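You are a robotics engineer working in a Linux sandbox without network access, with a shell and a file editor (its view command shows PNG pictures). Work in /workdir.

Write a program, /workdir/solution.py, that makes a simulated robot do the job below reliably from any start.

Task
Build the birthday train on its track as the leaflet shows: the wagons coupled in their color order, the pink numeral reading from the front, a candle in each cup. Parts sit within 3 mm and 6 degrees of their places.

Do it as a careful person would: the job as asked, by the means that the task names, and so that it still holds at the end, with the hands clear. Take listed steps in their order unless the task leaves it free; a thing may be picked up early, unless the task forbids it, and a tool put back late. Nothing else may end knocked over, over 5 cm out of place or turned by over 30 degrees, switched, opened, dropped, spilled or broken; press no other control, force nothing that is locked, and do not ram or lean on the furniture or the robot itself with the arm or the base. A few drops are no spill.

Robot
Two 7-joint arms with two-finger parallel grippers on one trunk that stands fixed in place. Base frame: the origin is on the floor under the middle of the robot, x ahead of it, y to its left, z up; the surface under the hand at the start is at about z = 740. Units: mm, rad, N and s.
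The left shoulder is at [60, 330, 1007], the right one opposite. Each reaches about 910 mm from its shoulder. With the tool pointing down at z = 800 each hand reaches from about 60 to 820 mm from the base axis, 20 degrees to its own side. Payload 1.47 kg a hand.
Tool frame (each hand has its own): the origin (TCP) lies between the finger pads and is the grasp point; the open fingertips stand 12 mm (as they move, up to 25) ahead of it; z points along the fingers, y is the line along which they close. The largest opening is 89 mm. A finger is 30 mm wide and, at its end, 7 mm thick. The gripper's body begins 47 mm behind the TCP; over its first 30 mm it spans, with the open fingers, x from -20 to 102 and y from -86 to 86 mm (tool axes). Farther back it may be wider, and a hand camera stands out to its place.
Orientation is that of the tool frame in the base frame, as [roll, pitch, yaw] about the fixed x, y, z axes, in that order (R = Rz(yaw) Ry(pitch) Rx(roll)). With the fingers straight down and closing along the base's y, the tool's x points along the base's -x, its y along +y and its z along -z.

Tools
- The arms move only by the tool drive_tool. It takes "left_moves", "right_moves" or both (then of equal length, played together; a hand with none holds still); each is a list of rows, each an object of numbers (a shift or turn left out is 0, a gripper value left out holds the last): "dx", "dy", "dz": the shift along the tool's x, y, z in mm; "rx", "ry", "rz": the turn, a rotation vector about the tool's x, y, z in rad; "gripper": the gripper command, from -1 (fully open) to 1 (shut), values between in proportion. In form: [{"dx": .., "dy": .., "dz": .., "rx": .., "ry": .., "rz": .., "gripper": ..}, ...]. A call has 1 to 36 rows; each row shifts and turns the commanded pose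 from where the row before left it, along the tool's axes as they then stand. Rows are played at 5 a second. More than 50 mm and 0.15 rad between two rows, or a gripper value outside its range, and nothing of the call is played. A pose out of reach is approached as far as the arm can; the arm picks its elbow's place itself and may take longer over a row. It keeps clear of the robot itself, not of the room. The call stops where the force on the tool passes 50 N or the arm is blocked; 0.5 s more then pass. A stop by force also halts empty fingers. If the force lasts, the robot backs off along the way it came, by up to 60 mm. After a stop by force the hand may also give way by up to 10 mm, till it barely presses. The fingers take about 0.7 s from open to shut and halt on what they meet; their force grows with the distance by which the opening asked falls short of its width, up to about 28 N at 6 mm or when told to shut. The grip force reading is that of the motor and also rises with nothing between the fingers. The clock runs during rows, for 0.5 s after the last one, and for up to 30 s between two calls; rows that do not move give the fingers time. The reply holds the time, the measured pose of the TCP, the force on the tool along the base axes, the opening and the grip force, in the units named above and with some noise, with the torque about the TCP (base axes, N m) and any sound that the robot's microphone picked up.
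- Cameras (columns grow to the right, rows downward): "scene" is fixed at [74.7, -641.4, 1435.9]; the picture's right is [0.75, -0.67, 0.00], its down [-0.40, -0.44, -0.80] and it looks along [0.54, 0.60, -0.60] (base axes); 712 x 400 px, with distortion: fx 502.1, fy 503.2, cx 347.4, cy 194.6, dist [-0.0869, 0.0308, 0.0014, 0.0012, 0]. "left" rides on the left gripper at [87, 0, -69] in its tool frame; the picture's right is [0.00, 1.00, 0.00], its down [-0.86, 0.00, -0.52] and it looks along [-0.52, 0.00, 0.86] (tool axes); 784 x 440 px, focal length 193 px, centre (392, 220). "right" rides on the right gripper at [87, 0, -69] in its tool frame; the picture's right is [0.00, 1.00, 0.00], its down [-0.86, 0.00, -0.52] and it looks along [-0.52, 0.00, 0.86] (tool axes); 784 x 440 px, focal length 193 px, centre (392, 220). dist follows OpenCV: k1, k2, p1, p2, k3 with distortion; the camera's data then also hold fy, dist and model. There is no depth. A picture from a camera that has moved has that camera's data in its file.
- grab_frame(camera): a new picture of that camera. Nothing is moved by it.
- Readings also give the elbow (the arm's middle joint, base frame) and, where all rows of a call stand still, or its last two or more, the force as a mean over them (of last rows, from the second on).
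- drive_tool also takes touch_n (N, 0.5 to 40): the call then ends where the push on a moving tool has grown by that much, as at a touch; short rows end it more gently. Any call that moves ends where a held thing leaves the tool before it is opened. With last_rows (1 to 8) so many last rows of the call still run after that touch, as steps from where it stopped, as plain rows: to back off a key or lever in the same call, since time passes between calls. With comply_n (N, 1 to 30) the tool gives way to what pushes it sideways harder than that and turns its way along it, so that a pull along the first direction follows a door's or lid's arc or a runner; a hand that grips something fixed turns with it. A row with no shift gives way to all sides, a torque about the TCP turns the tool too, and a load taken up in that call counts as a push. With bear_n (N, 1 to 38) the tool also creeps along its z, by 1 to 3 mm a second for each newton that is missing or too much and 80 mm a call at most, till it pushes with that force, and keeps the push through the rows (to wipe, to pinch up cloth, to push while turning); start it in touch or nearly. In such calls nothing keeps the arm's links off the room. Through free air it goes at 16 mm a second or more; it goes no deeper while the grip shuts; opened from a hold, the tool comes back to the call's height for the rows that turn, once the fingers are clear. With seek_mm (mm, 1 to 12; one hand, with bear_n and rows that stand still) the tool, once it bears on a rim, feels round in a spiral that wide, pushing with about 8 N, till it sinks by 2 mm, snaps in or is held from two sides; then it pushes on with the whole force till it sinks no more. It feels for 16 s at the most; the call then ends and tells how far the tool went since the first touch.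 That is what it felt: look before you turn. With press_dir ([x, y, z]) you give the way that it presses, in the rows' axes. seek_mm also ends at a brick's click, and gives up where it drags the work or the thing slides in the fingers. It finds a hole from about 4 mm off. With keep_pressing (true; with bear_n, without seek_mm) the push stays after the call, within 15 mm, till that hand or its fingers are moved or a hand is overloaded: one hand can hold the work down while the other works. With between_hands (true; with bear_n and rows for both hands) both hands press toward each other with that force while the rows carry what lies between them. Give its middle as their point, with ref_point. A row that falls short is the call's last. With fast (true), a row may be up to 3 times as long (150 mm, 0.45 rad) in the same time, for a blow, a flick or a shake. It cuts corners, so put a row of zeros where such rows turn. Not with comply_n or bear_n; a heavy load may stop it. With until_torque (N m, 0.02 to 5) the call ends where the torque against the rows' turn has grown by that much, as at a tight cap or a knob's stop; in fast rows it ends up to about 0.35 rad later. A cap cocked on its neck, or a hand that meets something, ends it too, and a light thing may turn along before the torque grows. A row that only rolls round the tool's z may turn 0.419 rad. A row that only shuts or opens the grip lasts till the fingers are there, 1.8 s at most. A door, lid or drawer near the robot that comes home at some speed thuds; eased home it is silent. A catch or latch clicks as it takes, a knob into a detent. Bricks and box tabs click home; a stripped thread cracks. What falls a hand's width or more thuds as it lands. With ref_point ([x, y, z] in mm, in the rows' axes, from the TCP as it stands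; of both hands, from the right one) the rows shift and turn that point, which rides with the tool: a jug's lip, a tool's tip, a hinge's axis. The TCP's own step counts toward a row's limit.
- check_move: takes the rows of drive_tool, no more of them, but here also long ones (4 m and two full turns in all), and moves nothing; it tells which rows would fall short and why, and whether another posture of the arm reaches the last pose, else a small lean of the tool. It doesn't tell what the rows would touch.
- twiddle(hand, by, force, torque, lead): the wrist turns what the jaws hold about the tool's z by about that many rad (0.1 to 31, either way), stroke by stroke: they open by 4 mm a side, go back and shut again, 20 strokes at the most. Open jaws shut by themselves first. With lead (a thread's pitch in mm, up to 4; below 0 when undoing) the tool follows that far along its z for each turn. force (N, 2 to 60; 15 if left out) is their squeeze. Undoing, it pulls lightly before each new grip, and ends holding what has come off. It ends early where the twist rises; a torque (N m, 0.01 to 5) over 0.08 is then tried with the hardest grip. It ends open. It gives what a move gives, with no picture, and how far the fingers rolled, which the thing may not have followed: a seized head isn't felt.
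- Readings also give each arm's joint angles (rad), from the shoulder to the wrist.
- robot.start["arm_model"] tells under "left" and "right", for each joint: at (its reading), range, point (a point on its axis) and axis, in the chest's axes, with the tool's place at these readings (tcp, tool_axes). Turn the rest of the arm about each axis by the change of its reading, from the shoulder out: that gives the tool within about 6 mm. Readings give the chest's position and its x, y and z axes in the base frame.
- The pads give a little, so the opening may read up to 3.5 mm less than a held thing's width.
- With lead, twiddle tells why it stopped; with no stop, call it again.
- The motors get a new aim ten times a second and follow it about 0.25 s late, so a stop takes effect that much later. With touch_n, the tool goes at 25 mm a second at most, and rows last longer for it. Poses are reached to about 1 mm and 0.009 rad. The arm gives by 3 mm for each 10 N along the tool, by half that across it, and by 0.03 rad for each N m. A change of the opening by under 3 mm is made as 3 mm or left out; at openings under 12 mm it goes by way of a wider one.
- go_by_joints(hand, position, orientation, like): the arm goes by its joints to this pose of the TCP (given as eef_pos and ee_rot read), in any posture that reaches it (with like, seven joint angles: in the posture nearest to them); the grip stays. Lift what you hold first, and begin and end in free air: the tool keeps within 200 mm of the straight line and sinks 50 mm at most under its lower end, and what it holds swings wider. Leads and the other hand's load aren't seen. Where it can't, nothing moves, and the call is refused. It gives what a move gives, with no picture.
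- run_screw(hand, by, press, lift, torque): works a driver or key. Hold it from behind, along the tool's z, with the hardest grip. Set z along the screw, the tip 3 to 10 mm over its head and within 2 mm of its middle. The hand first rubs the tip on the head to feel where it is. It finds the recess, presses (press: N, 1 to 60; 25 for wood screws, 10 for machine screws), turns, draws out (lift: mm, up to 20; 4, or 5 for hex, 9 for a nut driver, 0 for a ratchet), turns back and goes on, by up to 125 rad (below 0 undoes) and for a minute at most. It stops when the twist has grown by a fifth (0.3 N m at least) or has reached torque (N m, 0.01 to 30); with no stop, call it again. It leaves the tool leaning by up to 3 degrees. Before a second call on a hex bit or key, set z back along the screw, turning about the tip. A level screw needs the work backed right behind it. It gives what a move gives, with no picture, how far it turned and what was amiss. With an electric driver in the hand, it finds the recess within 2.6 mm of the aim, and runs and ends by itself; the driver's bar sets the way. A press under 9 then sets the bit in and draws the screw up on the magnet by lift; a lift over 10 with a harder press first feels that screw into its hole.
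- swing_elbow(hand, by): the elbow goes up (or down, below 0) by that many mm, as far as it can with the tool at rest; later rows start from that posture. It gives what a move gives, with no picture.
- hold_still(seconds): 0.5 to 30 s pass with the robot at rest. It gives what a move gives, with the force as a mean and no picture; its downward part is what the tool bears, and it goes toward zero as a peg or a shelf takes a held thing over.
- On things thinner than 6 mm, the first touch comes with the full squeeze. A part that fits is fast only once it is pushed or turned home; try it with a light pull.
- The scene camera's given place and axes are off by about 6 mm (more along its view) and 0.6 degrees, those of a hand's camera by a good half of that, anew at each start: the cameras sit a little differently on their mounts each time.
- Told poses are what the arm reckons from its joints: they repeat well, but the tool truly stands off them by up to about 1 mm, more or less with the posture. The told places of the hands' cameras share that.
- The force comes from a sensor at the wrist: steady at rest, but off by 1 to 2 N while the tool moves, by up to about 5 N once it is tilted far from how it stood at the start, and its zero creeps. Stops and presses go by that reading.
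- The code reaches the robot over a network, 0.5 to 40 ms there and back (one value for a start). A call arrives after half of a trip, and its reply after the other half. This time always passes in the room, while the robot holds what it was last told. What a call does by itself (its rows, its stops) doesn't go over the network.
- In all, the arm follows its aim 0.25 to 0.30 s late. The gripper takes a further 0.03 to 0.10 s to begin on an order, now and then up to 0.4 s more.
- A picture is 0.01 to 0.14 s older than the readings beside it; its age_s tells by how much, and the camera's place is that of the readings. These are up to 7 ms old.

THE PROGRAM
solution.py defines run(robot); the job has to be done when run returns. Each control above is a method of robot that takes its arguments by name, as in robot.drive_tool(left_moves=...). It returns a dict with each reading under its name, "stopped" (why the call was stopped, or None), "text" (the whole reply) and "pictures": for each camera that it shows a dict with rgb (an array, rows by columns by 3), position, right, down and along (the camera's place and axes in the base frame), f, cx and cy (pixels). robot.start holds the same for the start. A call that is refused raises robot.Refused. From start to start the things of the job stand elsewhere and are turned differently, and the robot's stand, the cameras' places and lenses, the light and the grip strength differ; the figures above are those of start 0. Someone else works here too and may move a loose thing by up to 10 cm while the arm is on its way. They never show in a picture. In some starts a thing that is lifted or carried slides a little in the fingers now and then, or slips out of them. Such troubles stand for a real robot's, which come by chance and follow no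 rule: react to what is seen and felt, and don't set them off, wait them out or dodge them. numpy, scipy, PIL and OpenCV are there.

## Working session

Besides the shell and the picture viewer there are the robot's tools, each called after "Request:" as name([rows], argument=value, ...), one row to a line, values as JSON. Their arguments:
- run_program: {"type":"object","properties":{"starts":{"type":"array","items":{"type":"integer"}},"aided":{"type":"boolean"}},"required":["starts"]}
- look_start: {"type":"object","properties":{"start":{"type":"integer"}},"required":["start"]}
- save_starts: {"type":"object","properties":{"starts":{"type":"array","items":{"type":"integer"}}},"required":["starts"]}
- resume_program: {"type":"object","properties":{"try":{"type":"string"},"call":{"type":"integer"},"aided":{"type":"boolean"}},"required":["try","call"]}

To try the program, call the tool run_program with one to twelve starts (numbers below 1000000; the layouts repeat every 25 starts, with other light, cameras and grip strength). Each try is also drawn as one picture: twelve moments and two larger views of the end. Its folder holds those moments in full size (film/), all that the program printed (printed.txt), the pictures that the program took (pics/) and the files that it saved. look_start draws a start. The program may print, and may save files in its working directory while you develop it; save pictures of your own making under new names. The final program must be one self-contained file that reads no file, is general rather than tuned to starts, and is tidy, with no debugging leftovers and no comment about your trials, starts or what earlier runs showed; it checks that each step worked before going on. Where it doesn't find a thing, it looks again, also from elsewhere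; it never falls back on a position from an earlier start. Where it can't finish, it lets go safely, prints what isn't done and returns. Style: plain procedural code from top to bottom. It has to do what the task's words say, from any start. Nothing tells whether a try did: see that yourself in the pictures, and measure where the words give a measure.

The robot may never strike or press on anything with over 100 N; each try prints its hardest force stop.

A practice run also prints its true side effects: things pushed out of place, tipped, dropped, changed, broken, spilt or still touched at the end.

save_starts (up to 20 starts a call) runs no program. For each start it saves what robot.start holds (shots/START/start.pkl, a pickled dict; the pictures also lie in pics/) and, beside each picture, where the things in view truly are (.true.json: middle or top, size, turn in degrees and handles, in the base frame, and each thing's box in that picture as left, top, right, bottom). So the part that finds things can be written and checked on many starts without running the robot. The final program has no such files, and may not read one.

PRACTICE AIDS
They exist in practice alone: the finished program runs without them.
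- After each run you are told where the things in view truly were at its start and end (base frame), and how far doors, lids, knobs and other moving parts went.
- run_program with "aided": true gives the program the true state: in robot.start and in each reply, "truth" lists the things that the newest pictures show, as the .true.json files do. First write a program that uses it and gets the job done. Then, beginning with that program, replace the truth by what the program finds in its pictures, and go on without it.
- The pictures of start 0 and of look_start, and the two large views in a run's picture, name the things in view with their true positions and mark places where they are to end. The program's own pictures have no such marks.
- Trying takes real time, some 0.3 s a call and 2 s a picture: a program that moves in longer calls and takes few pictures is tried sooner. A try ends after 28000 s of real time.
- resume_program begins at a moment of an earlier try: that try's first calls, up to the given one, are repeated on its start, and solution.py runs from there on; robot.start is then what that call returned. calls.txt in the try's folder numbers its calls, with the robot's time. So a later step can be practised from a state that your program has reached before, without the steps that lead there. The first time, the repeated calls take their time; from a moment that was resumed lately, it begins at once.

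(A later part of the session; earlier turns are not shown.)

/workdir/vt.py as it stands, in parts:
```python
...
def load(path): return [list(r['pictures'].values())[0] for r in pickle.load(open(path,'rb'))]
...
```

Request:
run_program(starts=[0,2,5,8,9,11,13,15,16,19,22,23], aided=true)

```text
start 0: the program ran to its end; ended at 49 s after 44 calls; force stops 0; side effects: none; picture: runs/012_start0/film.png
truly, at the start (base frame, mm): train track middle [528.0, 102.0, 768.0], turned -90.0 degrees; engine boiler middle [616.0, 468.0, 767.0], turned -146.0 degrees; smoke stack middle [481.0, 456.0, 755.0], turned -81.0 degrees; engine cab middle [387.0, 248.0, 763.0], turned -161.0 degrees; purple wagon middle [669.0, 193.0, 755.0], turned 96.0 degrees; blue wagon middle [751.0, 406.0, 755.0], turned -85.0 degrees; orange wagon middle [755.0, 257.0, 755.0], turned -88.0 degrees; number four middle [612.0, -371.0, 772.0], turned 24.0 degrees; candle cup middle [732.0, -25.0, 750.0], turned -101.0 degrees; birthday candle middle [753.0, -105.0, 781.0], turned -110.0 degrees; candle cup middle [671.0, -6.0, 750.0], turned -74.0 degrees; birthday candle middle [737.0, -153.0, 781.0], turned -110.0 degrees; candle cup middle [609.0, -206.0, 750.0], turned -95.0 degrees; birthday candle middle [720.0, -200.0, 781.0], turned -110.0 degrees; candle cup middle [547.0, -270.0, 750.0], turned -71.0 degrees; birthday candle middle [703.0, -247.0, 781.0], turned -110.0 degrees
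truly, at the end (base frame, mm): train track middle [528.0, 102.0, 768.0], turned -90.0 degrees; engine boiler middle [616.0, 468.0, 767.0], turned -146.0 degrees; smoke stack middle [481.0, 456.0, 755.0], turned -81.0 degrees; engine cab middle [387.0, 248.0, 763.0], turned -161.0 degrees; purple wagon middle [669.0, 193.0, 755.0], turned 96.0 degrees; blue wagon middle [751.0, 406.0, 755.0], turned -85.0 degrees; orange wagon middle [755.0, 257.0, 755.0], turned -88.0 degrees; number four middle [612.0, -371.0, 772.0], turned 24.0 degrees; candle cup middle [732.0, -25.0, 750.0], turned -101.0 degrees; birthday candle middle [753.0, -105.0, 781.0], turned -110.0 degrees; candle cup middle [671.0, -6.0, 750.0], turned -74.0 degrees; birthday candle middle [737.0, -153.0, 781.0], turned -110.0 degrees; candle cup middle [609.0, -206.0, 750.0], turned -95.0 degrees; birthday candle middle [720.0, -200.0, 781.0], turned -110.0 degrees; candle cup middle [547.0, -270.0, 750.0], turned -71.0 degrees; birthday candle middle [703.0, -247.0, 781.0], turned -110.0 degrees

start 2: the program ran to its end; ended at 49 s after 44 calls; force stops 0; side effects: none; picture: runs/012_start2/film.png
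truly, at the start (base frame, mm): train track middle [485.0, 108.0, 768.0], turned -92.0 degrees; engine boiler middle [584.0, 419.0, 767.0], turned -93.0 degrees; smoke stack middle [642.0, 533.0, 755.0], turned 38.0 degrees; engine cab middle [359.0, 302.0, 763.0], turned 159.0 degrees; purple wagon middle [640.0, 290.0, 755.0], turned -87.0 degrees; blue wagon middle [712.0, 445.0, 755.0], turned -86.0 degrees; orange wagon middle [731.0, 248.0, 755.0], turned -88.0 degrees; number four middle [643.0, 190.0, 772.0], turned -108.0 degrees; candle cup middle [615.0, -19.0, 750.0], turned -124.0 degrees; birthday candle middle [682.0, -78.0, 781.0], turned -89.0 degrees; candle cup middle [571.0, -153.0, 750.0], turned -151.0 degrees; birthday candle middle [683.0, -128.0, 781.0], turned -89.0 degrees; candle cup middle [563.0, -239.0, 750.0], turned 87.0 degrees; birthday candle middle [684.0, -178.0, 781.0], turned -89.0 degrees; candle cup middle [600.0, -309.0, 750.0], turned -75.0 degrees; birthday candle middle [685.0, -228.0, 781.0], turned -89.0 degrees
truly, at the end (base frame, mm): train track middle [485.0, 108.0, 768.0], turned -92.0 degrees; engine boiler middle [584.0, 419.0, 767.0], turned -93.0 degrees; smoke stack middle [642.0, 533.0, 755.0], turned 38.0 degrees; engine cab middle [359.0, 302.0, 763.0], turned 159.0 degrees; purple wagon middle [640.0, 290.0, 755.0], turned -87.0 degrees; blue wagon middle [712.0, 445.0, 755.0], turned -86.0 degrees; orange wagon middle [731.0, 248.0, 755.0], turned -88.0 degrees; number four middle [643.0, 190.0, 772.0], turned -108.0 degrees; candle cup middle [615.0, -19.0, 750.0], turned -124.0 degrees; birthday candle middle [682.0, -78.0, 781.0], turned -89.0 degrees; candle cup middle [571.0, -153.0, 750.0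], turned -151.0 degrees; birthday candle middle [683.0, -128.0, 781.0], turned -89.0 degrees; candle cup middle [563.0, -239.0, 750.0], turned 87.0 degrees; birthday candle middle [684.0, -178.0, 781.0], turned -89.0 degrees; candle cup middle [600.0, -309.0, 750.0], turned -75.0 degrees; birthday candle middle [685.0, -228.0, 781.0], turned -89.0 degrees

start 5: the program ran to its end; ended at 48 s after 44 calls; force stops 0; side effects: none; picture: runs/012_start5/film.png
truly, at the start (base frame, mm): train track middle [460.0, -76.0, 768.0], turned -178.0 degrees; engine boiler middle [725.0, 215.0, 767.0], turned 4.0 degrees; smoke stack middle [409.0, 56.0, 755.0], turned 88.0 degrees; engine cab middle [475.0, 206.0, 763.0], turned 10.0 degrees; purple wagon middle [652.0, 111.0, 755.0], turned -76.0 degrees; blue wagon middle [743.0, 318.0, 755.0], turned -146.0 degrees; orange wagon middle [745.0, 121.0, 755.0], turned -92.0 degrees; number four middle [433.0, -446.0, 772.0], turned -73.0 degrees; candle cup middle [505.0, -246.0, 750.0], turned -109.0 degrees; birthday candle middle [711.0, -165.0, 781.0], turned -86.0 degrees; candle cup middle [548.0, -323.0, 750.0], turned -59.0 degrees; birthday candle middle [714.0, -215.0, 781.0], turned -86.0 degrees; candle cup middle [608.0, -279.0, 750.0], turned -41.0 degrees; birthday candle middle [718.0, -265.0, 781.0], turned -86.0 degrees; candle cup middle [746.0, -406.0, 750.0], turned -115.0 degrees; birthday candle middle [721.0, -314.0, 781.0], turned -86.0 degrees
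truly, at the end (base frame, mm): train track middle [460.0, -76.0, 768.0], turned -178.0 degrees; engine boiler middle [725.0, 215.0, 767.0], turned 4.0 degrees; smoke stack middle [409.0, 56.0, 755.0], turned 88.0 degrees; engine cab middle [475.0, 206.0, 763.0], turned 10.0 degrees; purple wagon middle [652.0, 111.0, 755.0], turned -76.0 degrees; blue wagon middle [743.0, 318.0, 755.0], turned -146.0 degrees; orange wagon middle [745.0, 121.0, 755.0], turned -92.0 degrees; number four middle [433.0, -446.0, 772.0], turned -73.0 degrees; candle cup middle [505.0, -246.0, 750.0], turned -109.0 degrees; birthday candle middle [711.0, -165.0, 781.0], turned -86.0 degrees; candle cup middle [548.0, -323.0, 750.0], turned -59.0 degrees; birthday candle middle [714.0, -215.0, 781.0], turned -86.0 degrees; candle cup middle [608.0, -279.0, 750.0], turned -41.0 degrees; birthday candle middle [718.0, -265.0, 781.0], turned -86.0 degrees; candle cup middle [746.0, -406.0, 750.0], turned -115.0 degrees; birthday candle middle [721.0, -314.0, 781.0], turned -86.0 degrees

start 8: the program ran to its end; ended at 43 s after 44 calls; force stops 0; side effects: none; picture: runs/012_start8/film.png
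truly, at the start (base frame, mm): train track middle [462.0, 115.0, 768.0], turned -89.0 degrees; engine boiler middle [529.0, 553.0, 767.0], turned -76.0 degrees; smoke stack middle [341.0, 367.0, 755.0], turned -114.0 degrees; engine cab middle [677.0, 269.0, 763.0], turned 176.0 degrees; purple wagon middle [577.0, 165.0, 755.0], turned -73.0 degrees; blue wagon middle [765.0, 521.0, 755.0], turned -73.0 degrees; orange wagon middle [745.0, 262.0, 755.0], turned -88.0 degrees; number four middle [863.0, -160.0, 772.0], turned -42.0 degrees; candle cup middle [694.0, -22.0, 750.0], turned -124.0 degrees; birthday candle middle [733.0, -88.0, 781.0], turned -90.0 degrees; candle cup middle [541.0, -196.0, 750.0], turned 18.0 degrees; birthday candle middle [734.0, -138.0, 781.0], turned -90.0 degrees; candle cup middle [551.0, -250.0, 750.0], turned -58.0 degrees; birthday candle middle [734.0, -188.0, 781.0], turned -90.0 degrees; candle cup middle [623.0, -284.0, 750.0], turned -7.0 degrees; birthday candle middle [734.0, -238.0, 781.0], turned -90.0 degrees
truly, at the end (base frame, mm): train track middle [462.0, 115.0, 768.0], turned -89.0 degrees; engine boiler middle [529.0, 553.0, 767.0], turned -76.0 degrees; smoke stack middle [341.0, 367.0, 755.0], turned -114.0 degrees; engine cab middle [677.0, 269.0, 763.0], turned 176.0 degrees; purple wagon middle [577.0, 165.0, 755.0], turned -73.0 degrees; blue wagon middle [765.0, 521.0, 755.0], turned -73.0 degrees; orange wagon middle [745.0, 262.0, 755.0], turned -88.0 degrees; number four middle [863.0, -160.0, 772.0], turned -42.0 degrees; candle cup middle [694.0, -22.0, 750.0], turned -124.0 degrees; birthday candle middle [733.0, -88.0, 781.0], turned -90.0 degrees; candle cup middle [541.0, -196.0, 750.0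], turned 18.0 degrees; birthday candle middle [734.0, -138.0, 781.0], turned -90.0 degrees; candle cup middle [551.0, -250.0, 750.0], turned -58.0 degrees; birthday candle middle [734.0, -188.0, 781.0], turned -90.0 degrees; candle cup middle [623.0, -284.0, 750.0], turned -7.0 degrees; birthday candle middle [734.0, -238.0, 781.0], turned -90.0 degrees
  ! right [ 620. -370. 1000.] [-1.6 73.9  0.5] None
  ! right [ 330. -480. 1000.] [260.  169.6   0. ] None

start 9: the program ran to its end; ended at 46 s after 44 calls; force stops 0; side effects: none; picture: runs/012_start9/film.png
truly, at the start (base frame, mm): train track middle [539.0, -4.0, 768.0], turned -94.0 degrees; engine boiler middle [429.0, 178.0, 767.0], turned -113.0 degrees; smoke stack middle [411.0, 360.0, 755.0], turned -22.0 degrees; engine cab middle [791.0, 306.0, 763.0], turned -178.0 degrees; purple wagon middle [658.0, 200.0, 755.0], turned -89.0 degrees; blue wagon middle [670.0, 326.0, 755.0], turned -161.0 degrees; orange wagon middle [736.0, 171.0, 755.0], turned -97.0 degrees; number four middle [875.0, -350.0, 772.0], turned -64.0 degrees; candle cup middle [628.0, -60.0, 750.0], turned -117.0 degrees; birthday candle middle [748.0, -119.0, 781.0], turned -107.0 degrees; candle cup middle [630.0, -213.0, 750.0], turned 104.0 degrees; birthday candle middle [733.0, -167.0, 781.0], turned -107.0 degrees; candle cup middle [618.0, -272.0, 750.0], turned -30.0 degrees; birthday candle middle [719.0, -215.0, 781.0], turned -107.0 degrees; candle cup middle [633.0, -394.0, 750.0], turned 1.0 degrees; birthday candle middle [704.0, -263.0, 781.0], turned -107.0 degrees
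truly, at the end (base frame, mm): train track middle [539.0, -4.0, 768.0], turned -94.0 degrees; engine boiler middle [429.0, 178.0, 767.0], turned -113.0 degrees; smoke stack middle [411.0, 360.0, 755.0], turned -22.0 degrees; engine cab middle [791.0, 306.0, 763.0], turned -178.0 degrees; purple wagon middle [658.0, 200.0, 755.0], turned -89.0 degrees; blue wagon middle [670.0, 326.0, 755.0], turned -161.0 degrees; orange wagon middle [736.0, 171.0, 755.0], turned -97.0 degrees; number four middle [875.0, -350.0, 772.0], turned -64.0 degrees; candle cup middle [628.0, -60.0, 750.0], turned -117.0 degrees; birthday candle middle [748.0, -119.0, 781.0], turned -107.0 degrees; candle cup middle [630.0, -213.0, 750.0], turned 104.0 degrees; birthday candle middle [733.0, -167.0, 781.0], turned -107.0 degrees; candle cup middle [618.0, -272.0, 750.0], turned -30.0 degrees; birthday candle middle [719.0, -215.0, 781.0], turned -107.0 degrees; candle cup middle [633.0, -394.0, 750.0], turned 1.0 degrees; birthday candle middle [704.0, -263.0, 781.0], turned -107.0 degrees

start 11: the program ran to its end; ended at 47 s after 44 calls; force stops 0; side effects: none; picture: runs/012_start11/film.png
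truly, at the start (base frame, mm): train track middle [525.0, 69.0, 768.0], turned -90.0 degrees; engine boiler middle [366.0, 183.0, 767.0], turned 71.0 degrees; smoke stack middle [502.0, 432.0, 755.0], turned -58.0 degrees; engine cab middle [729.0, 274.0, 763.0], turned 162.0 degrees; purple wagon middle [650.0, 222.0, 755.0], turned -81.0 degrees; blue wagon middle [662.0, 346.0, 755.0], turned 1.0 degrees; orange wagon middle [744.0, 159.0, 755.0], turned -84.0 degrees; number four middle [861.0, -297.0, 772.0], turned 95.0 degrees; candle cup middle [622.0, -42.0, 750.0], turned -63.0 degrees; birthday candle middle [730.0, -35.0, 781.0], turned -85.0 degrees; candle cup middle [671.0, -158.0, 750.0], turned -99.0 degrees; birthday candle middle [734.0, -85.0, 781.0], turned -85.0 degrees; candle cup middle [688.0, -264.0, 750.0], turned 21.0 degrees; birthday candle middle [738.0, -135.0, 781.0], turned -85.0 degrees; candle cup middle [530.0, -231.0, 750.0], turned -100.0 degrees; birthday candle middle [742.0, -185.0, 781.0], turned -85.0 degrees
truly, at the end (base frame, mm): train track middle [525.0, 69.0, 768.0], turned -90.0 degrees; engine boiler middle [366.0, 183.0, 767.0], turned 71.0 degrees; smoke stack middle [502.0, 432.0, 755.0], turned -58.0 degrees; engine cab middle [729.0, 274.0, 763.0], turned 162.0 degrees; purple wagon middle [650.0, 222.0, 755.0], turned -81.0 degrees; blue wagon middle [662.0, 346.0, 755.0], turned 1.0 degrees; orange wagon middle [744.0, 159.0, 755.0], turned -84.0 degrees; number four middle [861.0, -297.0, 772.0], turned 95.0 degrees; candle cup middle [622.0, -42.0, 750.0], turned -63.0 degrees; birthday candle middle [730.0, -35.0, 781.0], turned -85.0 degrees; candle cup middle [671.0, -158.0, 750.0], turned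 -99.0 degrees; birthday candle middle [734.0, -85.0, 781.0], turned -85.0 degrees; candle cup middle [688.0, -264.0, 750.0], turned 21.0 degrees; birthday candle middle [738.0, -135.0, 781.0], turned -85.0 degrees; candle cup middle [530.0, -231.0, 750.0], turned -100.0 degrees; birthday candle middle [742.0, -185.0, 781.0], turned -85.0 degrees

start 13: the program ran to its end; ended at 42 s after 44 calls; force stops 0; side effects: none; picture: runs/012_start13/film.png
truly, at the start (base frame, mm): train track middle [535.0, 0.0, 768.0], turned -90.0 degrees; engine boiler middle [506.0, 298.0, 767.0], turned -178.0 degrees; smoke stack middle [665.0, 351.0, 755.0], turned 151.0 degrees; engine cab middle [431.0, 36.0, 763.0], turned -85.0 degrees; purple wagon middle [702.0, 178.0, 755.0], turned -92.0 degrees; blue wagon middle [807.0, 306.0, 755.0], turned -94.0 degrees; orange wagon middle [713.0, 40.0, 755.0], turned -127.0 degrees; number four middle [632.0, -66.0, 772.0], turned -167.0 degrees; candle cup middle [747.0, -77.0, 750.0], turned -63.0 degrees; birthday candle middle [715.0, -205.0, 781.0], turned -79.0 degrees; candle cup middle [650.0, -230.0, 750.0], turned -107.0 degrees; birthday candle middle [725.0, -254.0, 781.0], turned -79.0 degrees; candle cup middle [604.0, -309.0, 750.0], turned -59.0 degrees; birthday candle middle [734.0, -303.0, 781.0], turned -79.0 degrees; candle cup middle [522.0, -366.0, 750.0], turned -83.0 degrees; birthday candle middle [743.0, -352.0, 781.0], turned -79.0 degrees
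truly, at the end (base frame, mm): train track middle [535.0, 0.0, 768.0], turned -90.0 degrees; engine boiler middle [506.0, 298.0, 767.0], turned -178.0 degrees; smoke stack middle [665.0, 351.0, 755.0], turned 151.0 degrees; engine cab middle [431.0, 36.0, 763.0], turned -85.0 degrees; purple wagon middle [702.0, 178.0, 755.0], turned -92.0 degrees; blue wagon middle [807.0, 306.0, 755.0], turned -94.0 degrees; orange wagon middle [713.0, 40.0, 755.0], turned -127.0 degrees; number four middle [632.0, -66.0, 772.0], turned -167.0 degrees; candle cup middle [747.0, -77.0, 750.0], turned -63.0 degrees; birthday candle middle [715.0, -205.0, 781.0], turned -79.0 degrees; candle cup middle [650.0, -230.0, 750.0], turned -107.0 degrees; birthday candle middle [725.0, -254.0, 781.0], turned -79.0 degrees; candle cup middle [604.0, -309.0, 750.0], turned -59.0 degrees; birthday candle middle [734.0, -303.0, 781.0], turned -79.0 degrees; candle cup middle [522.0, -366.0, 750.0], turned -83.0 degrees; birthday candle middle [743.0, -352.0, 781.0], turned -79.0 degrees

start 15: the program ran to its end; ended at 46 s after 44 calls; force stops 0; side effects: none; picture: runs/012_start15/film.png
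truly, at the start (base frame, mm): train track middle [502.0, -91.0, 768.0], turned -103.0 degrees; engine boiler middle [545.0, 236.0, 767.0], turned 20.0 degrees; smoke stack middle [529.0, 343.0, 755.0], turned 4.0 degrees; engine cab middle [358.0, 199.0, 763.0], turned -28.0 degrees; purple wagon middle [654.0, 105.0, 755.0], turned -85.0 degrees; blue wagon middle [714.0, 397.0, 755.0], turned -68.0 degrees; orange wagon middle [740.0, 116.0, 755.0], turned -90.0 degrees; number four middle [639.0, -30.0, 772.0], turned -140.0 degrees; candle cup middle [625.0, -193.0, 750.0], turned -66.0 degrees; birthday candle middle [700.0, -231.0, 781.0], turned -76.0 degrees; candle cup middle [627.0, -282.0, 750.0], turned -91.0 degrees; birthday candle middle [713.0, -280.0, 781.0], turned -76.0 degrees; candle cup middle [600.0, -362.0, 750.0], turned -108.0 degrees; birthday candle middle [725.0, -328.0, 781.0], turned -76.0 degrees; candle cup middle [593.0, -443.0, 750.0], turned -28.0 degrees; birthday candle middle [738.0, -377.0, 781.0], turned -76.0 degrees
truly, at the end (base frame, mm): train track middle [502.0, -91.0, 768.0], turned -103.0 degrees; engine boiler middle [545.0, 236.0, 767.0], turned 20.0 degrees; smoke stack middle [529.0, 343.0, 755.0], turned 4.0 degrees; engine cab middle [358.0, 199.0, 763.0], turned -28.0 degrees; purple wagon middle [654.0, 105.0, 755.0], turned -85.0 degrees; blue wagon middle [714.0, 397.0, 755.0], turned -68.0 degrees; orange wagon middle [740.0, 116.0, 755.0], turned -90.0 degrees; number four middle [639.0, -30.0, 772.0], turned -140.0 degrees; candle cup middle [625.0, -193.0, 750.0], turned -66.0 degrees; birthday candle middle [700.0, -231.0, 781.0], turned -76.0 degrees; candle cup middle [627.0, -282.0, 750.0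], turned -91.0 degrees; birthday candle middle [713.0, -280.0, 781.0], turned -76.0 degrees; candle cup middle [600.0, -362.0, 750.0], turned -108.0 degrees; birthday candle middle [725.0, -328.0, 781.0], turned -76.0 degrees; candle cup middle [593.0, -443.0, 750.0], turned -28.0 degrees; birthday candle middle [738.0, -377.0, 781.0], turned -76.0 degrees

start 16: the program ran to its end; ended at 46 s after 44 calls; force stops 0; side effects: none; picture: runs/012_start16/film.png
truly, at the start (base frame, mm): train track middle [551.0, -82.0, 768.0], turned -92.0 degrees; engine boiler middle [330.0, 15.0, 767.0], turned 153.0 degrees; smoke stack middle [302.0, 241.0, 755.0], turned 175.0 degrees; engine cab middle [711.0, -108.0, 763.0], turned -13.0 degrees; purple wagon middle [648.0, 84.0, 755.0], turned -89.0 degrees; blue wagon middle [656.0, 273.0, 755.0], turned -85.0 degrees; orange wagon middle [738.0, 124.0, 755.0], turned -94.0 degrees; number four middle [837.0, -365.0, 772.0], turned 168.0 degrees; candle cup middle [736.0, -209.0, 750.0], turned -120.0 degrees; birthday candle middle [703.0, -278.0, 781.0], turned -84.0 degrees; candle cup middle [634.0, -317.0, 750.0], turned -133.0 degrees; birthday candle middle [709.0, -327.0, 781.0], turned -84.0 degrees; candle cup middle [579.0, -388.0, 750.0], turned -126.0 degrees; birthday candle middle [714.0, -377.0, 781.0], turned -84.0 degrees; candle cup middle [610.0, -506.0, 750.0], turned 134.0 degrees; birthday candle middle [720.0, -427.0, 781.0], turned -84.0 degrees
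truly, at the end (base frame, mm): train track middle [551.0, -82.0, 768.0], turned -92.0 degrees; engine boiler middle [330.0, 15.0, 767.0], turned 153.0 degrees; engine cab middle [711.0, -108.0, 763.0], turned -13.0 degrees; purple wagon middle [648.0, 84.0, 755.0], turned -89.0 degrees; blue wagon middle [656.0, 273.0, 755.0], turned -85.0 degrees; orange wagon middle [738.0, 124.0, 755.0], turned -94.0 degrees; number four middle [837.0, -365.0, 772.0], turned 168.0 degrees; candle cup middle [736.0, -209.0, 750.0], turned -120.0 degrees; birthday candle middle [703.0, -278.0, 781.0], turned -84.0 degrees; candle cup middle [634.0, -317.0, 750.0], turned -133.0 degrees; birthday candle middle [709.0, -327.0, 781.0], turned -84.0 degrees; candle cup middle [579.0, -388.0, 750.0], turned -126.0 degrees; birthday candle middle [714.0, -377.0, 781.0], turned -84.0 degrees; candle cup middle [610.0, -506.0, 750.0], turned 134.0 degrees; birthday candle middle [720.0, -427.0, 781.0], turned -84.0 degrees; bead tube middle [460.0, 600.0, 779.0], turned 0.0 degrees

start 19: the program ran to its end; ended at 46 s after 44 calls; force stops 0; side effects: none; picture: runs/012_start19/film.png
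truly, at the start (base frame, mm): train track middle [501.0, -45.0, 768.0], turned -90.0 degrees; engine boiler middle [479.0, 316.0, 767.0], turned -30.0 degrees; smoke stack middle [592.0, -27.0, 755.0], turned 177.0 degrees; engine cab middle [393.0, 187.0, 763.0], turned -137.0 degrees; purple wagon middle [649.0, 183.0, 755.0], turned -93.0 degrees; blue wagon middle [665.0, 326.0, 755.0], turned -85.0 degrees; orange wagon middle [743.0, 90.0, 755.0], turned -87.0 degrees; number four middle [612.0, -446.0, 772.0], turned -19.0 degrees; candle cup middle [631.0, -203.0, 750.0], turned -125.0 degrees; birthday candle middle [759.0, -241.0, 781.0], turned -91.0 degrees; candle cup middle [625.0, -253.0, 750.0], turned -74.0 degrees; birthday candle middle [758.0, -291.0, 781.0], turned -91.0 degrees; candle cup middle [550.0, -347.0, 750.0], turned -67.0 degrees; birthday candle middle [757.0, -341.0, 781.0], turned -91.0 degrees; candle cup middle [605.0, -389.0, 750.0], turned 67.0 degrees; birthday candle middle [756.0, -391.0, 781.0], turned -91.0 degrees
truly, at the end (base frame, mm): train track middle [501.0, -45.0, 768.0], turned -90.0 degrees; engine boiler middle [479.0, 316.0, 767.0], turned -30.0 degrees; smoke stack middle [592.0, -27.0, 755.0], turned 177.0 degrees; engine cab middle [393.0, 187.0, 763.0], turned -137.0 degrees; purple wagon middle [649.0, 183.0, 755.0], turned -93.0 degrees; blue wagon middle [665.0, 326.0, 755.0], turned -85.0 degrees; orange wagon middle [743.0, 90.0, 755.0], turned -87.0 degrees; number four middle [612.0, -446.0, 772.0], turned -19.0 degrees; candle cup middle [631.0, -203.0, 750.0], turned -125.0 degrees; birthday candle middle [759.0, -241.0, 781.0], turned -91.0 degrees; candle cup middle [625.0, -253.0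, 750.0], turned -74.0 degrees; birthday candle middle [758.0, -291.0, 781.0], turned -91.0 degrees; candle cup middle [550.0, -347.0, 750.0], turned -67.0 degrees; birthday candle middle [757.0, -341.0, 781.0], turned -91.0 degrees; candle cup middle [605.0, -389.0, 750.0], turned 67.0 degrees; birthday candle middle [756.0, -391.0, 781.0], turned -91.0 degrees
  ! right [ 620. -370. 1000.] [-1.6 74.2 -0.3] None
  ! right [ 330. -480. 1000.] [259.9 169.6  -0.3] None

start 22: the program ran to its end; ended at 49 s after 44 calls; force stops 0; side effects: none; picture: runs/012_start22/film.png
truly, at the start (base frame, mm): train track middle [529.0, -28.0, 768.0], turned -84.0 degrees; engine boiler middle [709.0, 38.0, 767.0], turned 73.0 degrees; smoke stack middle [639.0, 503.0, 755.0], turned -45.0 degrees; engine cab middle [528.0, 284.0, 763.0], turned 57.0 degrees; purple wagon middle [674.0, 163.0, 755.0], turned -87.0 degrees; blue wagon middle [675.0, 343.0, 755.0], turned -93.0 degrees; orange wagon middle [758.0, 199.0, 755.0], turned -97.0 degrees; number four middle [562.0, -396.0, 772.0], turned -32.0 degrees; candle cup middle [701.0, -96.0, 750.0], turned -53.0 degrees; birthday candle middle [675.0, -226.0, 781.0], turned -89.0 degrees; candle cup middle [725.0, -151.0, 750.0], turned -57.0 degrees; birthday candle middle [676.0, -276.0, 781.0], turned -89.0 degrees; candle cup middle [567.0, -296.0, 750.0], turned -95.0 degrees; birthday candle middle [677.0, -326.0, 781.0], turned -89.0 degrees; candle cup middle [601.0, -348.0, 750.0], turned 116.0 degrees; birthday candle middle [678.0, -376.0, 781.0], turned -89.0 degrees
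truly, at the end (base frame, mm): train track middle [529.0, -28.0, 768.0], turned -84.0 degrees; engine boiler middle [709.0, 38.0, 767.0], turned 73.0 degrees; smoke stack middle [639.0, 503.0, 755.0], turned -45.0 degrees; engine cab middle [528.0, 284.0, 763.0], turned 57.0 degrees; purple wagon middle [674.0, 163.0, 755.0], turned -87.0 degrees; blue wagon middle [675.0, 343.0, 755.0], turned -93.0 degrees; orange wagon middle [758.0, 199.0, 755.0], turned -97.0 degrees; number four middle [562.0, -396.0, 772.0], turned -32.0 degrees; candle cup middle [701.0, -96.0, 750.0], turned -53.0 degrees; birthday candle middle [675.0, -226.0, 781.0], turned -89.0 degrees; candle cup middle [725.0, -151.0, 750.0], turned -57.0 degrees; birthday candle middle [676.0, -276.0, 781.0], turned -89.0 degrees; candle cup middle [567.0, -296.0, 750.0], turned -95.0 degrees; birthday candle middle [677.0, -326.0, 781.0], turned -89.0 degrees; candle cup middle [601.0, -348.0, 750.0], turned 116.0 degrees; birthday candle middle [678.0, -376.0, 781.0], turned -89.0 degrees
  ! right [ 620. -370. 1000.] [0.3 2.9 1.6] None
  ! right [ 620.3 -367.1 1001.6] [-0.5 -2.7 -1.3] None

start 23: the program ran to its end; ended at 45 s after 44 calls; force stops 0; side effects: none; picture: runs/012_start23/film.png
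truly, at the start (base frame, mm): train track middle [531.0, -16.0, 768.0], turned -93.0 degrees; engine boiler middle [792.0, 305.0, 767.0], turned -122.0 degrees; smoke stack middle [343.0, 178.0, 755.0], turned -162.0 degrees; engine cab middle [617.0, 324.0, 763.0], turned -124.0 degrees; purple wagon middle [655.0, 200.0, 755.0], turned -84.0 degrees; blue wagon middle [619.0, 456.0, 755.0], turned 139.0 degrees; orange wagon middle [754.0, 157.0, 755.0], turned -101.0 degrees; number four middle [676.0, -369.0, 772.0], turned -116.0 degrees; candle cup middle [609.0, -154.0, 750.0], turned -96.0 degrees; birthday candle middle [682.0, -142.0, 781.0], turned -88.0 degrees; candle cup middle [622.0, -222.0, 750.0], turned -108.0 degrees; birthday candle middle [683.0, -192.0, 781.0], turned -88.0 degrees; candle cup middle [525.0, -335.0, 750.0], turned -102.0 degrees; birthday candle middle [685.0, -242.0, 781.0], turned -88.0 degrees; candle cup middle [599.0, -282.0, 750.0], turned 154.0 degrees; birthday candle middle [687.0, -292.0, 781.0], turned -88.0 degrees
truly, at the end (base frame, mm): train track middle [531.0, -16.0, 768.0], turned -93.0 degrees; engine boiler middle [792.0, 305.0, 767.0], turned -122.0 degrees; smoke stack middle [343.0, 178.0, 755.0], turned -162.0 degrees; engine cab middle [617.0, 324.0, 763.0], turned -124.0 degrees; purple wagon middle [655.0, 200.0, 755.0], turned -84.0 degrees; blue wagon middle [619.0, 456.0, 755.0], turned 139.0 degrees; orange wagon middle [754.0, 157.0, 755.0], turned -101.0 degrees; number four middle [676.0, -369.0, 772.0], turned -116.0 degrees; candle cup middle [609.0, -154.0, 750.0], turned -96.0 degrees; birthday candle middle [682.0, -142.0, 781.0], turned -88.0 degrees; candle cup middle [622.0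, -222.0, 750.0], turned -108.0 degrees; birthday candle middle [683.0, -192.0, 781.0], turned -88.0 degrees; candle cup middle [525.0, -335.0, 750.0], turned -102.0 degrees; birthday candle middle [685.0, -242.0, 781.0], turned -88.0 degrees; candle cup middle [599.0, -282.0, 750.0], turned 154.0 degrees; birthday candle middle [687.0, -292.0, 781.0], turned -88.0 degrees
```

```bash
cd /workdir && tail -8 runs/012_start9/calls.txt | cut -c1-260; cat > f1.py <<'E'
import pickle, numpy as np
for s in (9,22,0,13):
    D=pickle.load(open(f'runs/012_start{s}/log.pkl','rb')); S=pickle.load(open(f'shots/{s}/start.pkl','rb'))
    print(s,'start',S['left_joint angles'],S['right_joint angles'],S['left_elbow'],S['right_elbow'])
    for p in D['survey']:
        h=p['hand']; st=p['state']; print('  ',h,st[h+'_eef_pos'],st[h+'_joint angles'],st[h+'_elbow'])
for h in ('left','right'):
    print(h,{k:(v if k!='joints' else None) for k,v in S['arm_model'][h].items()})
    for j in S['arm_model'][h]['joints']: print('  ',j)
E
python3 f1.py
```

```text
37 38.5 s grab_frame
38 40.2 s drive_tool
39 41.0 s drive_tool
40 41.0 s grab_frame
41 42.8 s drive_tool
42 43.6 s drive_tool
43 43.6 s grab_frame
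44 45.5 s drive_tool
9 start [0.857, -0.166, -0.353, 2.039, -0.059, 1.26, -2.613] [-0.935, -0.265, 0.141, 2.143, 0.038, 1.262, 2.33] [74.2, 342.1, 1303.9] [50.2, -304.2, 1303.0]
   left [380.6, 369.9, 1000.1] [0.852, -1.019, -0.726, 2.559, -0.705, 1.3, -2.644] [-63.8, 525.0, 1194.0]
   left [379.8, 119.7, 1000.1] [1.236, -0.515, -0.506, 2.407, -0.44, 1.077, -2.187] [50.0, 436.9, 1285.0]
   left [619.5, 119.2, 1000.3] [1.044, 0.351, -0.773, 1.663, 0.208, 1.028, -2.908] [160.0, 230.8, 1269.0]
   left [619.8, 368.8, 1000.1] [-0.986, 0.225, 0.99, 1.843, -0.22, 0.97, -3.065] [148.0, 383.8, 1286.1]
   right [379.4, -370.2, 999.1] [-0.653, -0.784, 0.412, 2.597, 0.394, 1.108, 2.672] [-64.0, -209.1, 1249.2]
   right [379.6, -119.8, 999.9] [-0.768, -1.117, 0.995, 2.349, 0.88, 1.405, 3.012] [-89.9, -124.0, 1161.1]
   right [619.7, -119.9, 1000.1] [-1.721, -0.876, 1.606, 1.604, 0.908, 1.318, 2.986] [146.1, -114.0, 1193.0]
   right [619.5, -370.1, 1000.3] [-2.012, -0.728, 1.566, 1.787, 0.859, 1.241, 2.525] [191.1, -176.0, 1226.1]
22 start [0.846, -0.161, -0.344, 2.051, -0.056, 1.244, -2.613] [1.318, -0.237, -0.983, 2.108, -0.213, 1.173, -2.71] [73.9, 340.0, 1303.8] [92.1, -380.1, 1299.0]
   left [380.1, 370.5, 999.6] [0.843, -1.016, -0.724, 2.56, -0.698, 1.295, -2.656] [-65.9, 523.9, 1194.9]
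   left [379.7, 120.0, 998.7] [1.201, -0.504, -0.478, 2.41, -0.421, 1.07, -2.201] [46.0, 433.0, 1286.0]
   left [619.8, 120.0, 1000.1] [1.058, 0.36, -0.792, 1.66, 0.218, 1.033, -2.913] [159.8, 229.0, 1268.1]
   left [619.7, 369.8, 999.9] [-0.993, 0.23, 0.998, 1.841, -0.229, 0.974, -3.06] [148.9, 385.0, 1285.7]
   right [379.8, -369.8, 999.8] [0.843, -1.016, -0.723, 2.56, -0.696, 1.295, -2.653] [-66.1, -524.1, 1194.9]
   right [379.7, -120.0, 1000.0] [1.199, -0.504, -0.476, 2.409, -0.419, 1.07, -2.201] [45.9, -433.0, 1286.0]
   right [620.4, -119.8, 999.9] [1.052, 0.36, -0.789, 1.658, 0.218, 1.033, -2.911] [161.0, -229.1, 1267.8]
   right [619.8, -369.8, 1000.3] [-0.995, 0.232, 1.0, 1.84, -0.229, 0.976, -3.058] [148.9, -386.1, 1286.2]
0 start [1.775, -0.552, -1.269, 2.032, -0.543, 1.33, -2.443] [0.846, -0.311, -0.194, 2.068, -0.059, 1.375, -2.468] [138.0, 456.9, 1264.9] [41.0, -367.0, 1301.8]
   left [379.3, 369.9, 1000.9] [1.026, -1.162, -0.789, 2.538, -0.833, 1.44, -2.522] [-40.2, 567.0, 1156.8]
   left [379.5, 119.4, 999.9] [1.475, -0.593, -0.689, 2.391, -0.578, 1.15, -2.066] [80.9, 462.9, 1273.0]
   left [619.5, 119.5, 1000.0] [1.229, 0.445, -1.025, 1.653, 0.363, 1.061, -2.998] [153.0, 203.0, 1259.9]
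   left [619.3, 369.9, 1000.6] [-1.002, 0.23, 1.007, 1.841, -0.232, 0.976, -3.053] [148.1, 386.0, 1286.1]
   right [379.8, -369.3, 999.6] [0.859, -1.028, -0.73, 2.562, -0.712, 1.306, -2.639] [-64.1, -528.1, 1192.0]
   right [379.8, -119.8, 1000.5] [1.244, -0.515, -0.511, 2.403, -0.445, 1.084, -2.18] [51.2, -436.8, 1285.0]
   right [620.3, -119.8, 1000.2] [1.077, 0.365, -0.819, 1.662, 0.232, 1.031, -2.922] [158.8, -225.8, 1267.9]
   right [620.0, -369.5, 1000.2] [-0.995, 0.229, 1.0, 1.843, -0.229, 0.97, -3.058] [148.0, -384.9, 1285.9]
13 start [0.712, -0.126, -0.202, 2.044, -0.026, 1.222, -2.621] [-1.026, -0.625, 0.829, 2.269, 0.459, 1.349, 2.731] [78.0, 328.9, 1303.9] [19.0, -188.1, 1265.0]
   left [380.2, 369.2, 1000.5] [0.836, -1.004, -0.716, 2.559, -0.689, 1.29, -2.656] [-65.9, 521.2, 1198.1]
   left [379.8, 119.4, 1000.1] [1.192, -0.501, -0.468, 2.407, -0.417, 1.07, -2.201] [45.2, 431.1, 1287.1]
   left [620.1, 119.4, 1000.0] [1.035, 0.353, -0.763, 1.66, 0.201, 1.028, -2.899] [160.9, 231.0, 1269.0]
   left [620.5, 370.1, 1000.6] [-0.986, 0.23, 0.993, 1.84, -0.229, 0.972, -3.058] [148.8, 385.0, 1285.9]
   right [379.3, -370.2, 1000.3] [-0.916, -0.885, 0.593, 2.576, 0.585, 1.211, 2.501] [-38.2, -154.1, 1226.0]
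   right [379.5, -120.2, 1000.2] [-0.761, -1.11, 0.991, 2.353, 0.876, 1.4, 3.012] [-89.9, -126.0, 1163.0]
   right [619.4, -119.5, 1000.5] [-1.716, -0.864, 1.613, 1.611, 0.895, 1.304, 2.99] [144.0, -115.7, 1195.0]
   right [619.0, -370.1, 1000.1] [-2.002, -0.714, 1.569, 1.796, 0.846, 1.225, 2.529] [187.9, -178.0, 1227.9]
left {'at': [0.71175, -0.12601, -0.20281, 2.04291, -0.02688, 1.22225, -2.62166], 'range': [[-3.05433, 3.05433], [-2.02458, 2.05949], [-3.05433, 3.05433], [-0.05236, 3.15905], [-3.05433, 3.05433], [-1.65806, 3.10669], [-3.05433, 3.05433]], 'point': [[60.0, 330.0, 0.0], [60.0, 330.0, 0.0], [32.1, 354.1, 290.7], [77.6, 328.7, 297.1], [381.0, 157.5, 253.0], [381.0, 157.5, 253.0], [447.0, 119.8, 156.0]], 'axis': [[0.0, 0.0, -1.0], [0.6532, 0.7572, 0.0], [0.0952, -0.0821, -0.9921], [0.4885, 0.8722, -0.0253], [-0.8157, 0.4668, 0.3415], [0.4967, 0.8679, -0.0001], [0.0, 0.0001, 1.0]], 'slides': [False, False, False, False, False, False, False], 'tcp': [447.0, 119.7, 6.2], 'tool_axes': [[-1.0, -0.0002, 0.0], [-0.0002, 1.0, -0.0001], [0.0, -0.0001, -1.0]]}Traceback (most recent call last):
  File "/workdir/f1.py", line 9, in <module>
    for j in S['arm_model'][h]['joints']: print('  ',j)
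             ~~~~~~~~~~~~~~~~~^^^^^^^^^^
KeyError: 'joints'
```

```bash
cd /workdir && cat > f1.py <<'E'
from geo import *; from vt import *
for s in (8,19):
    D=pickle.load(open(f'runs/012_start{s}/log.pkl','rb'))
    for p in D['survey'][4:]:
        h=p['hand']; st=p['state']; print(s,h,st[h+'_eef_pos'],st[h+'_joint angles'],st[h+'_elbow'])
S=pickle.load(open('shots/13/start.pkl','rb')); m=S['arm_model']['right']; print(m['axis'][-1],m['tool_axes'][2],m['axis'][0])
p=D['survey'][4]
im=bgr(p)[240:440,392:742]; im=(255*(im/255.)**.55).astype(np.uint8); im=cv2.resize(im,None,fx=4,fy=4,interpolation=cv2.INTER_CUBIC)
for x in range(400,742,20): cv2.line(im,((x-392)*4+2,0),((x-392)*4+2,8),(0,0,255)); cv2.putText(im,str(x),((x-392)*4-10,22),0,.4,(0,0,255))
for y in range(260,440,20): cv2.line(im,(0,(y-240)*4+2),(8,(y-240)*4+2),(0,0,255)); cv2.putText(im,str(y),(10,(y-240)*4+6),0,.4,(0,0,255))
cv2.imwrite('view/f.png',im)
E
python3 f1.py
```

```text
8 right [380.4, -369.4, 999.8] [-2.196, 1.094, 2.374, 2.55, -0.778, 1.367, -2.578] [-52.1, -549.2, 1175.0]
8 right [380.1, -119.4, 999.8] [-1.782, 0.55, 2.538, 2.4, -0.511, 1.108, -2.124] [65.0, -450.0, 1279.1]
8 right [620.0, -119.7, 1000.2] [-1.967, -0.41, 2.194, 1.658, 0.309, 1.045, -2.969] [155.0, -212.9, 1262.9]
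8 right [618.5, -296.2, 1000.2] [-2.978, -0.129, 3.04, 1.852, -0.007, 0.955, -3.067] [149.0, -320.8, 1291.0]
19 right [380.2, -369.9, 1000.5] [-2.169, 1.114, 2.363, 2.543, -0.791, 1.391, -2.567] [-48.0, -554.0, 1170.2]
19 right [379.6, -119.4, 1000.6] [-1.747, 0.564, 2.51, 2.396, -0.525, 1.121, -2.117] [69.0, -454.1, 1276.9]
19 right [619.5, -119.6, 1000.0] [-1.944, -0.428, 2.159, 1.653, 0.342, 1.058, -2.993] [155.0, -208.0, 1261.9]
19 right [618.3, -295.8, 999.7] [-2.978, -0.126, 3.042, 1.859, -0.012, 0.948, -3.061] [148.0, -321.1, 1291.0]
[0.0023, -0.0001, -1.0] [0.0023, -0.0001, -1.0] [0.0, 0.0, 1.0]
```

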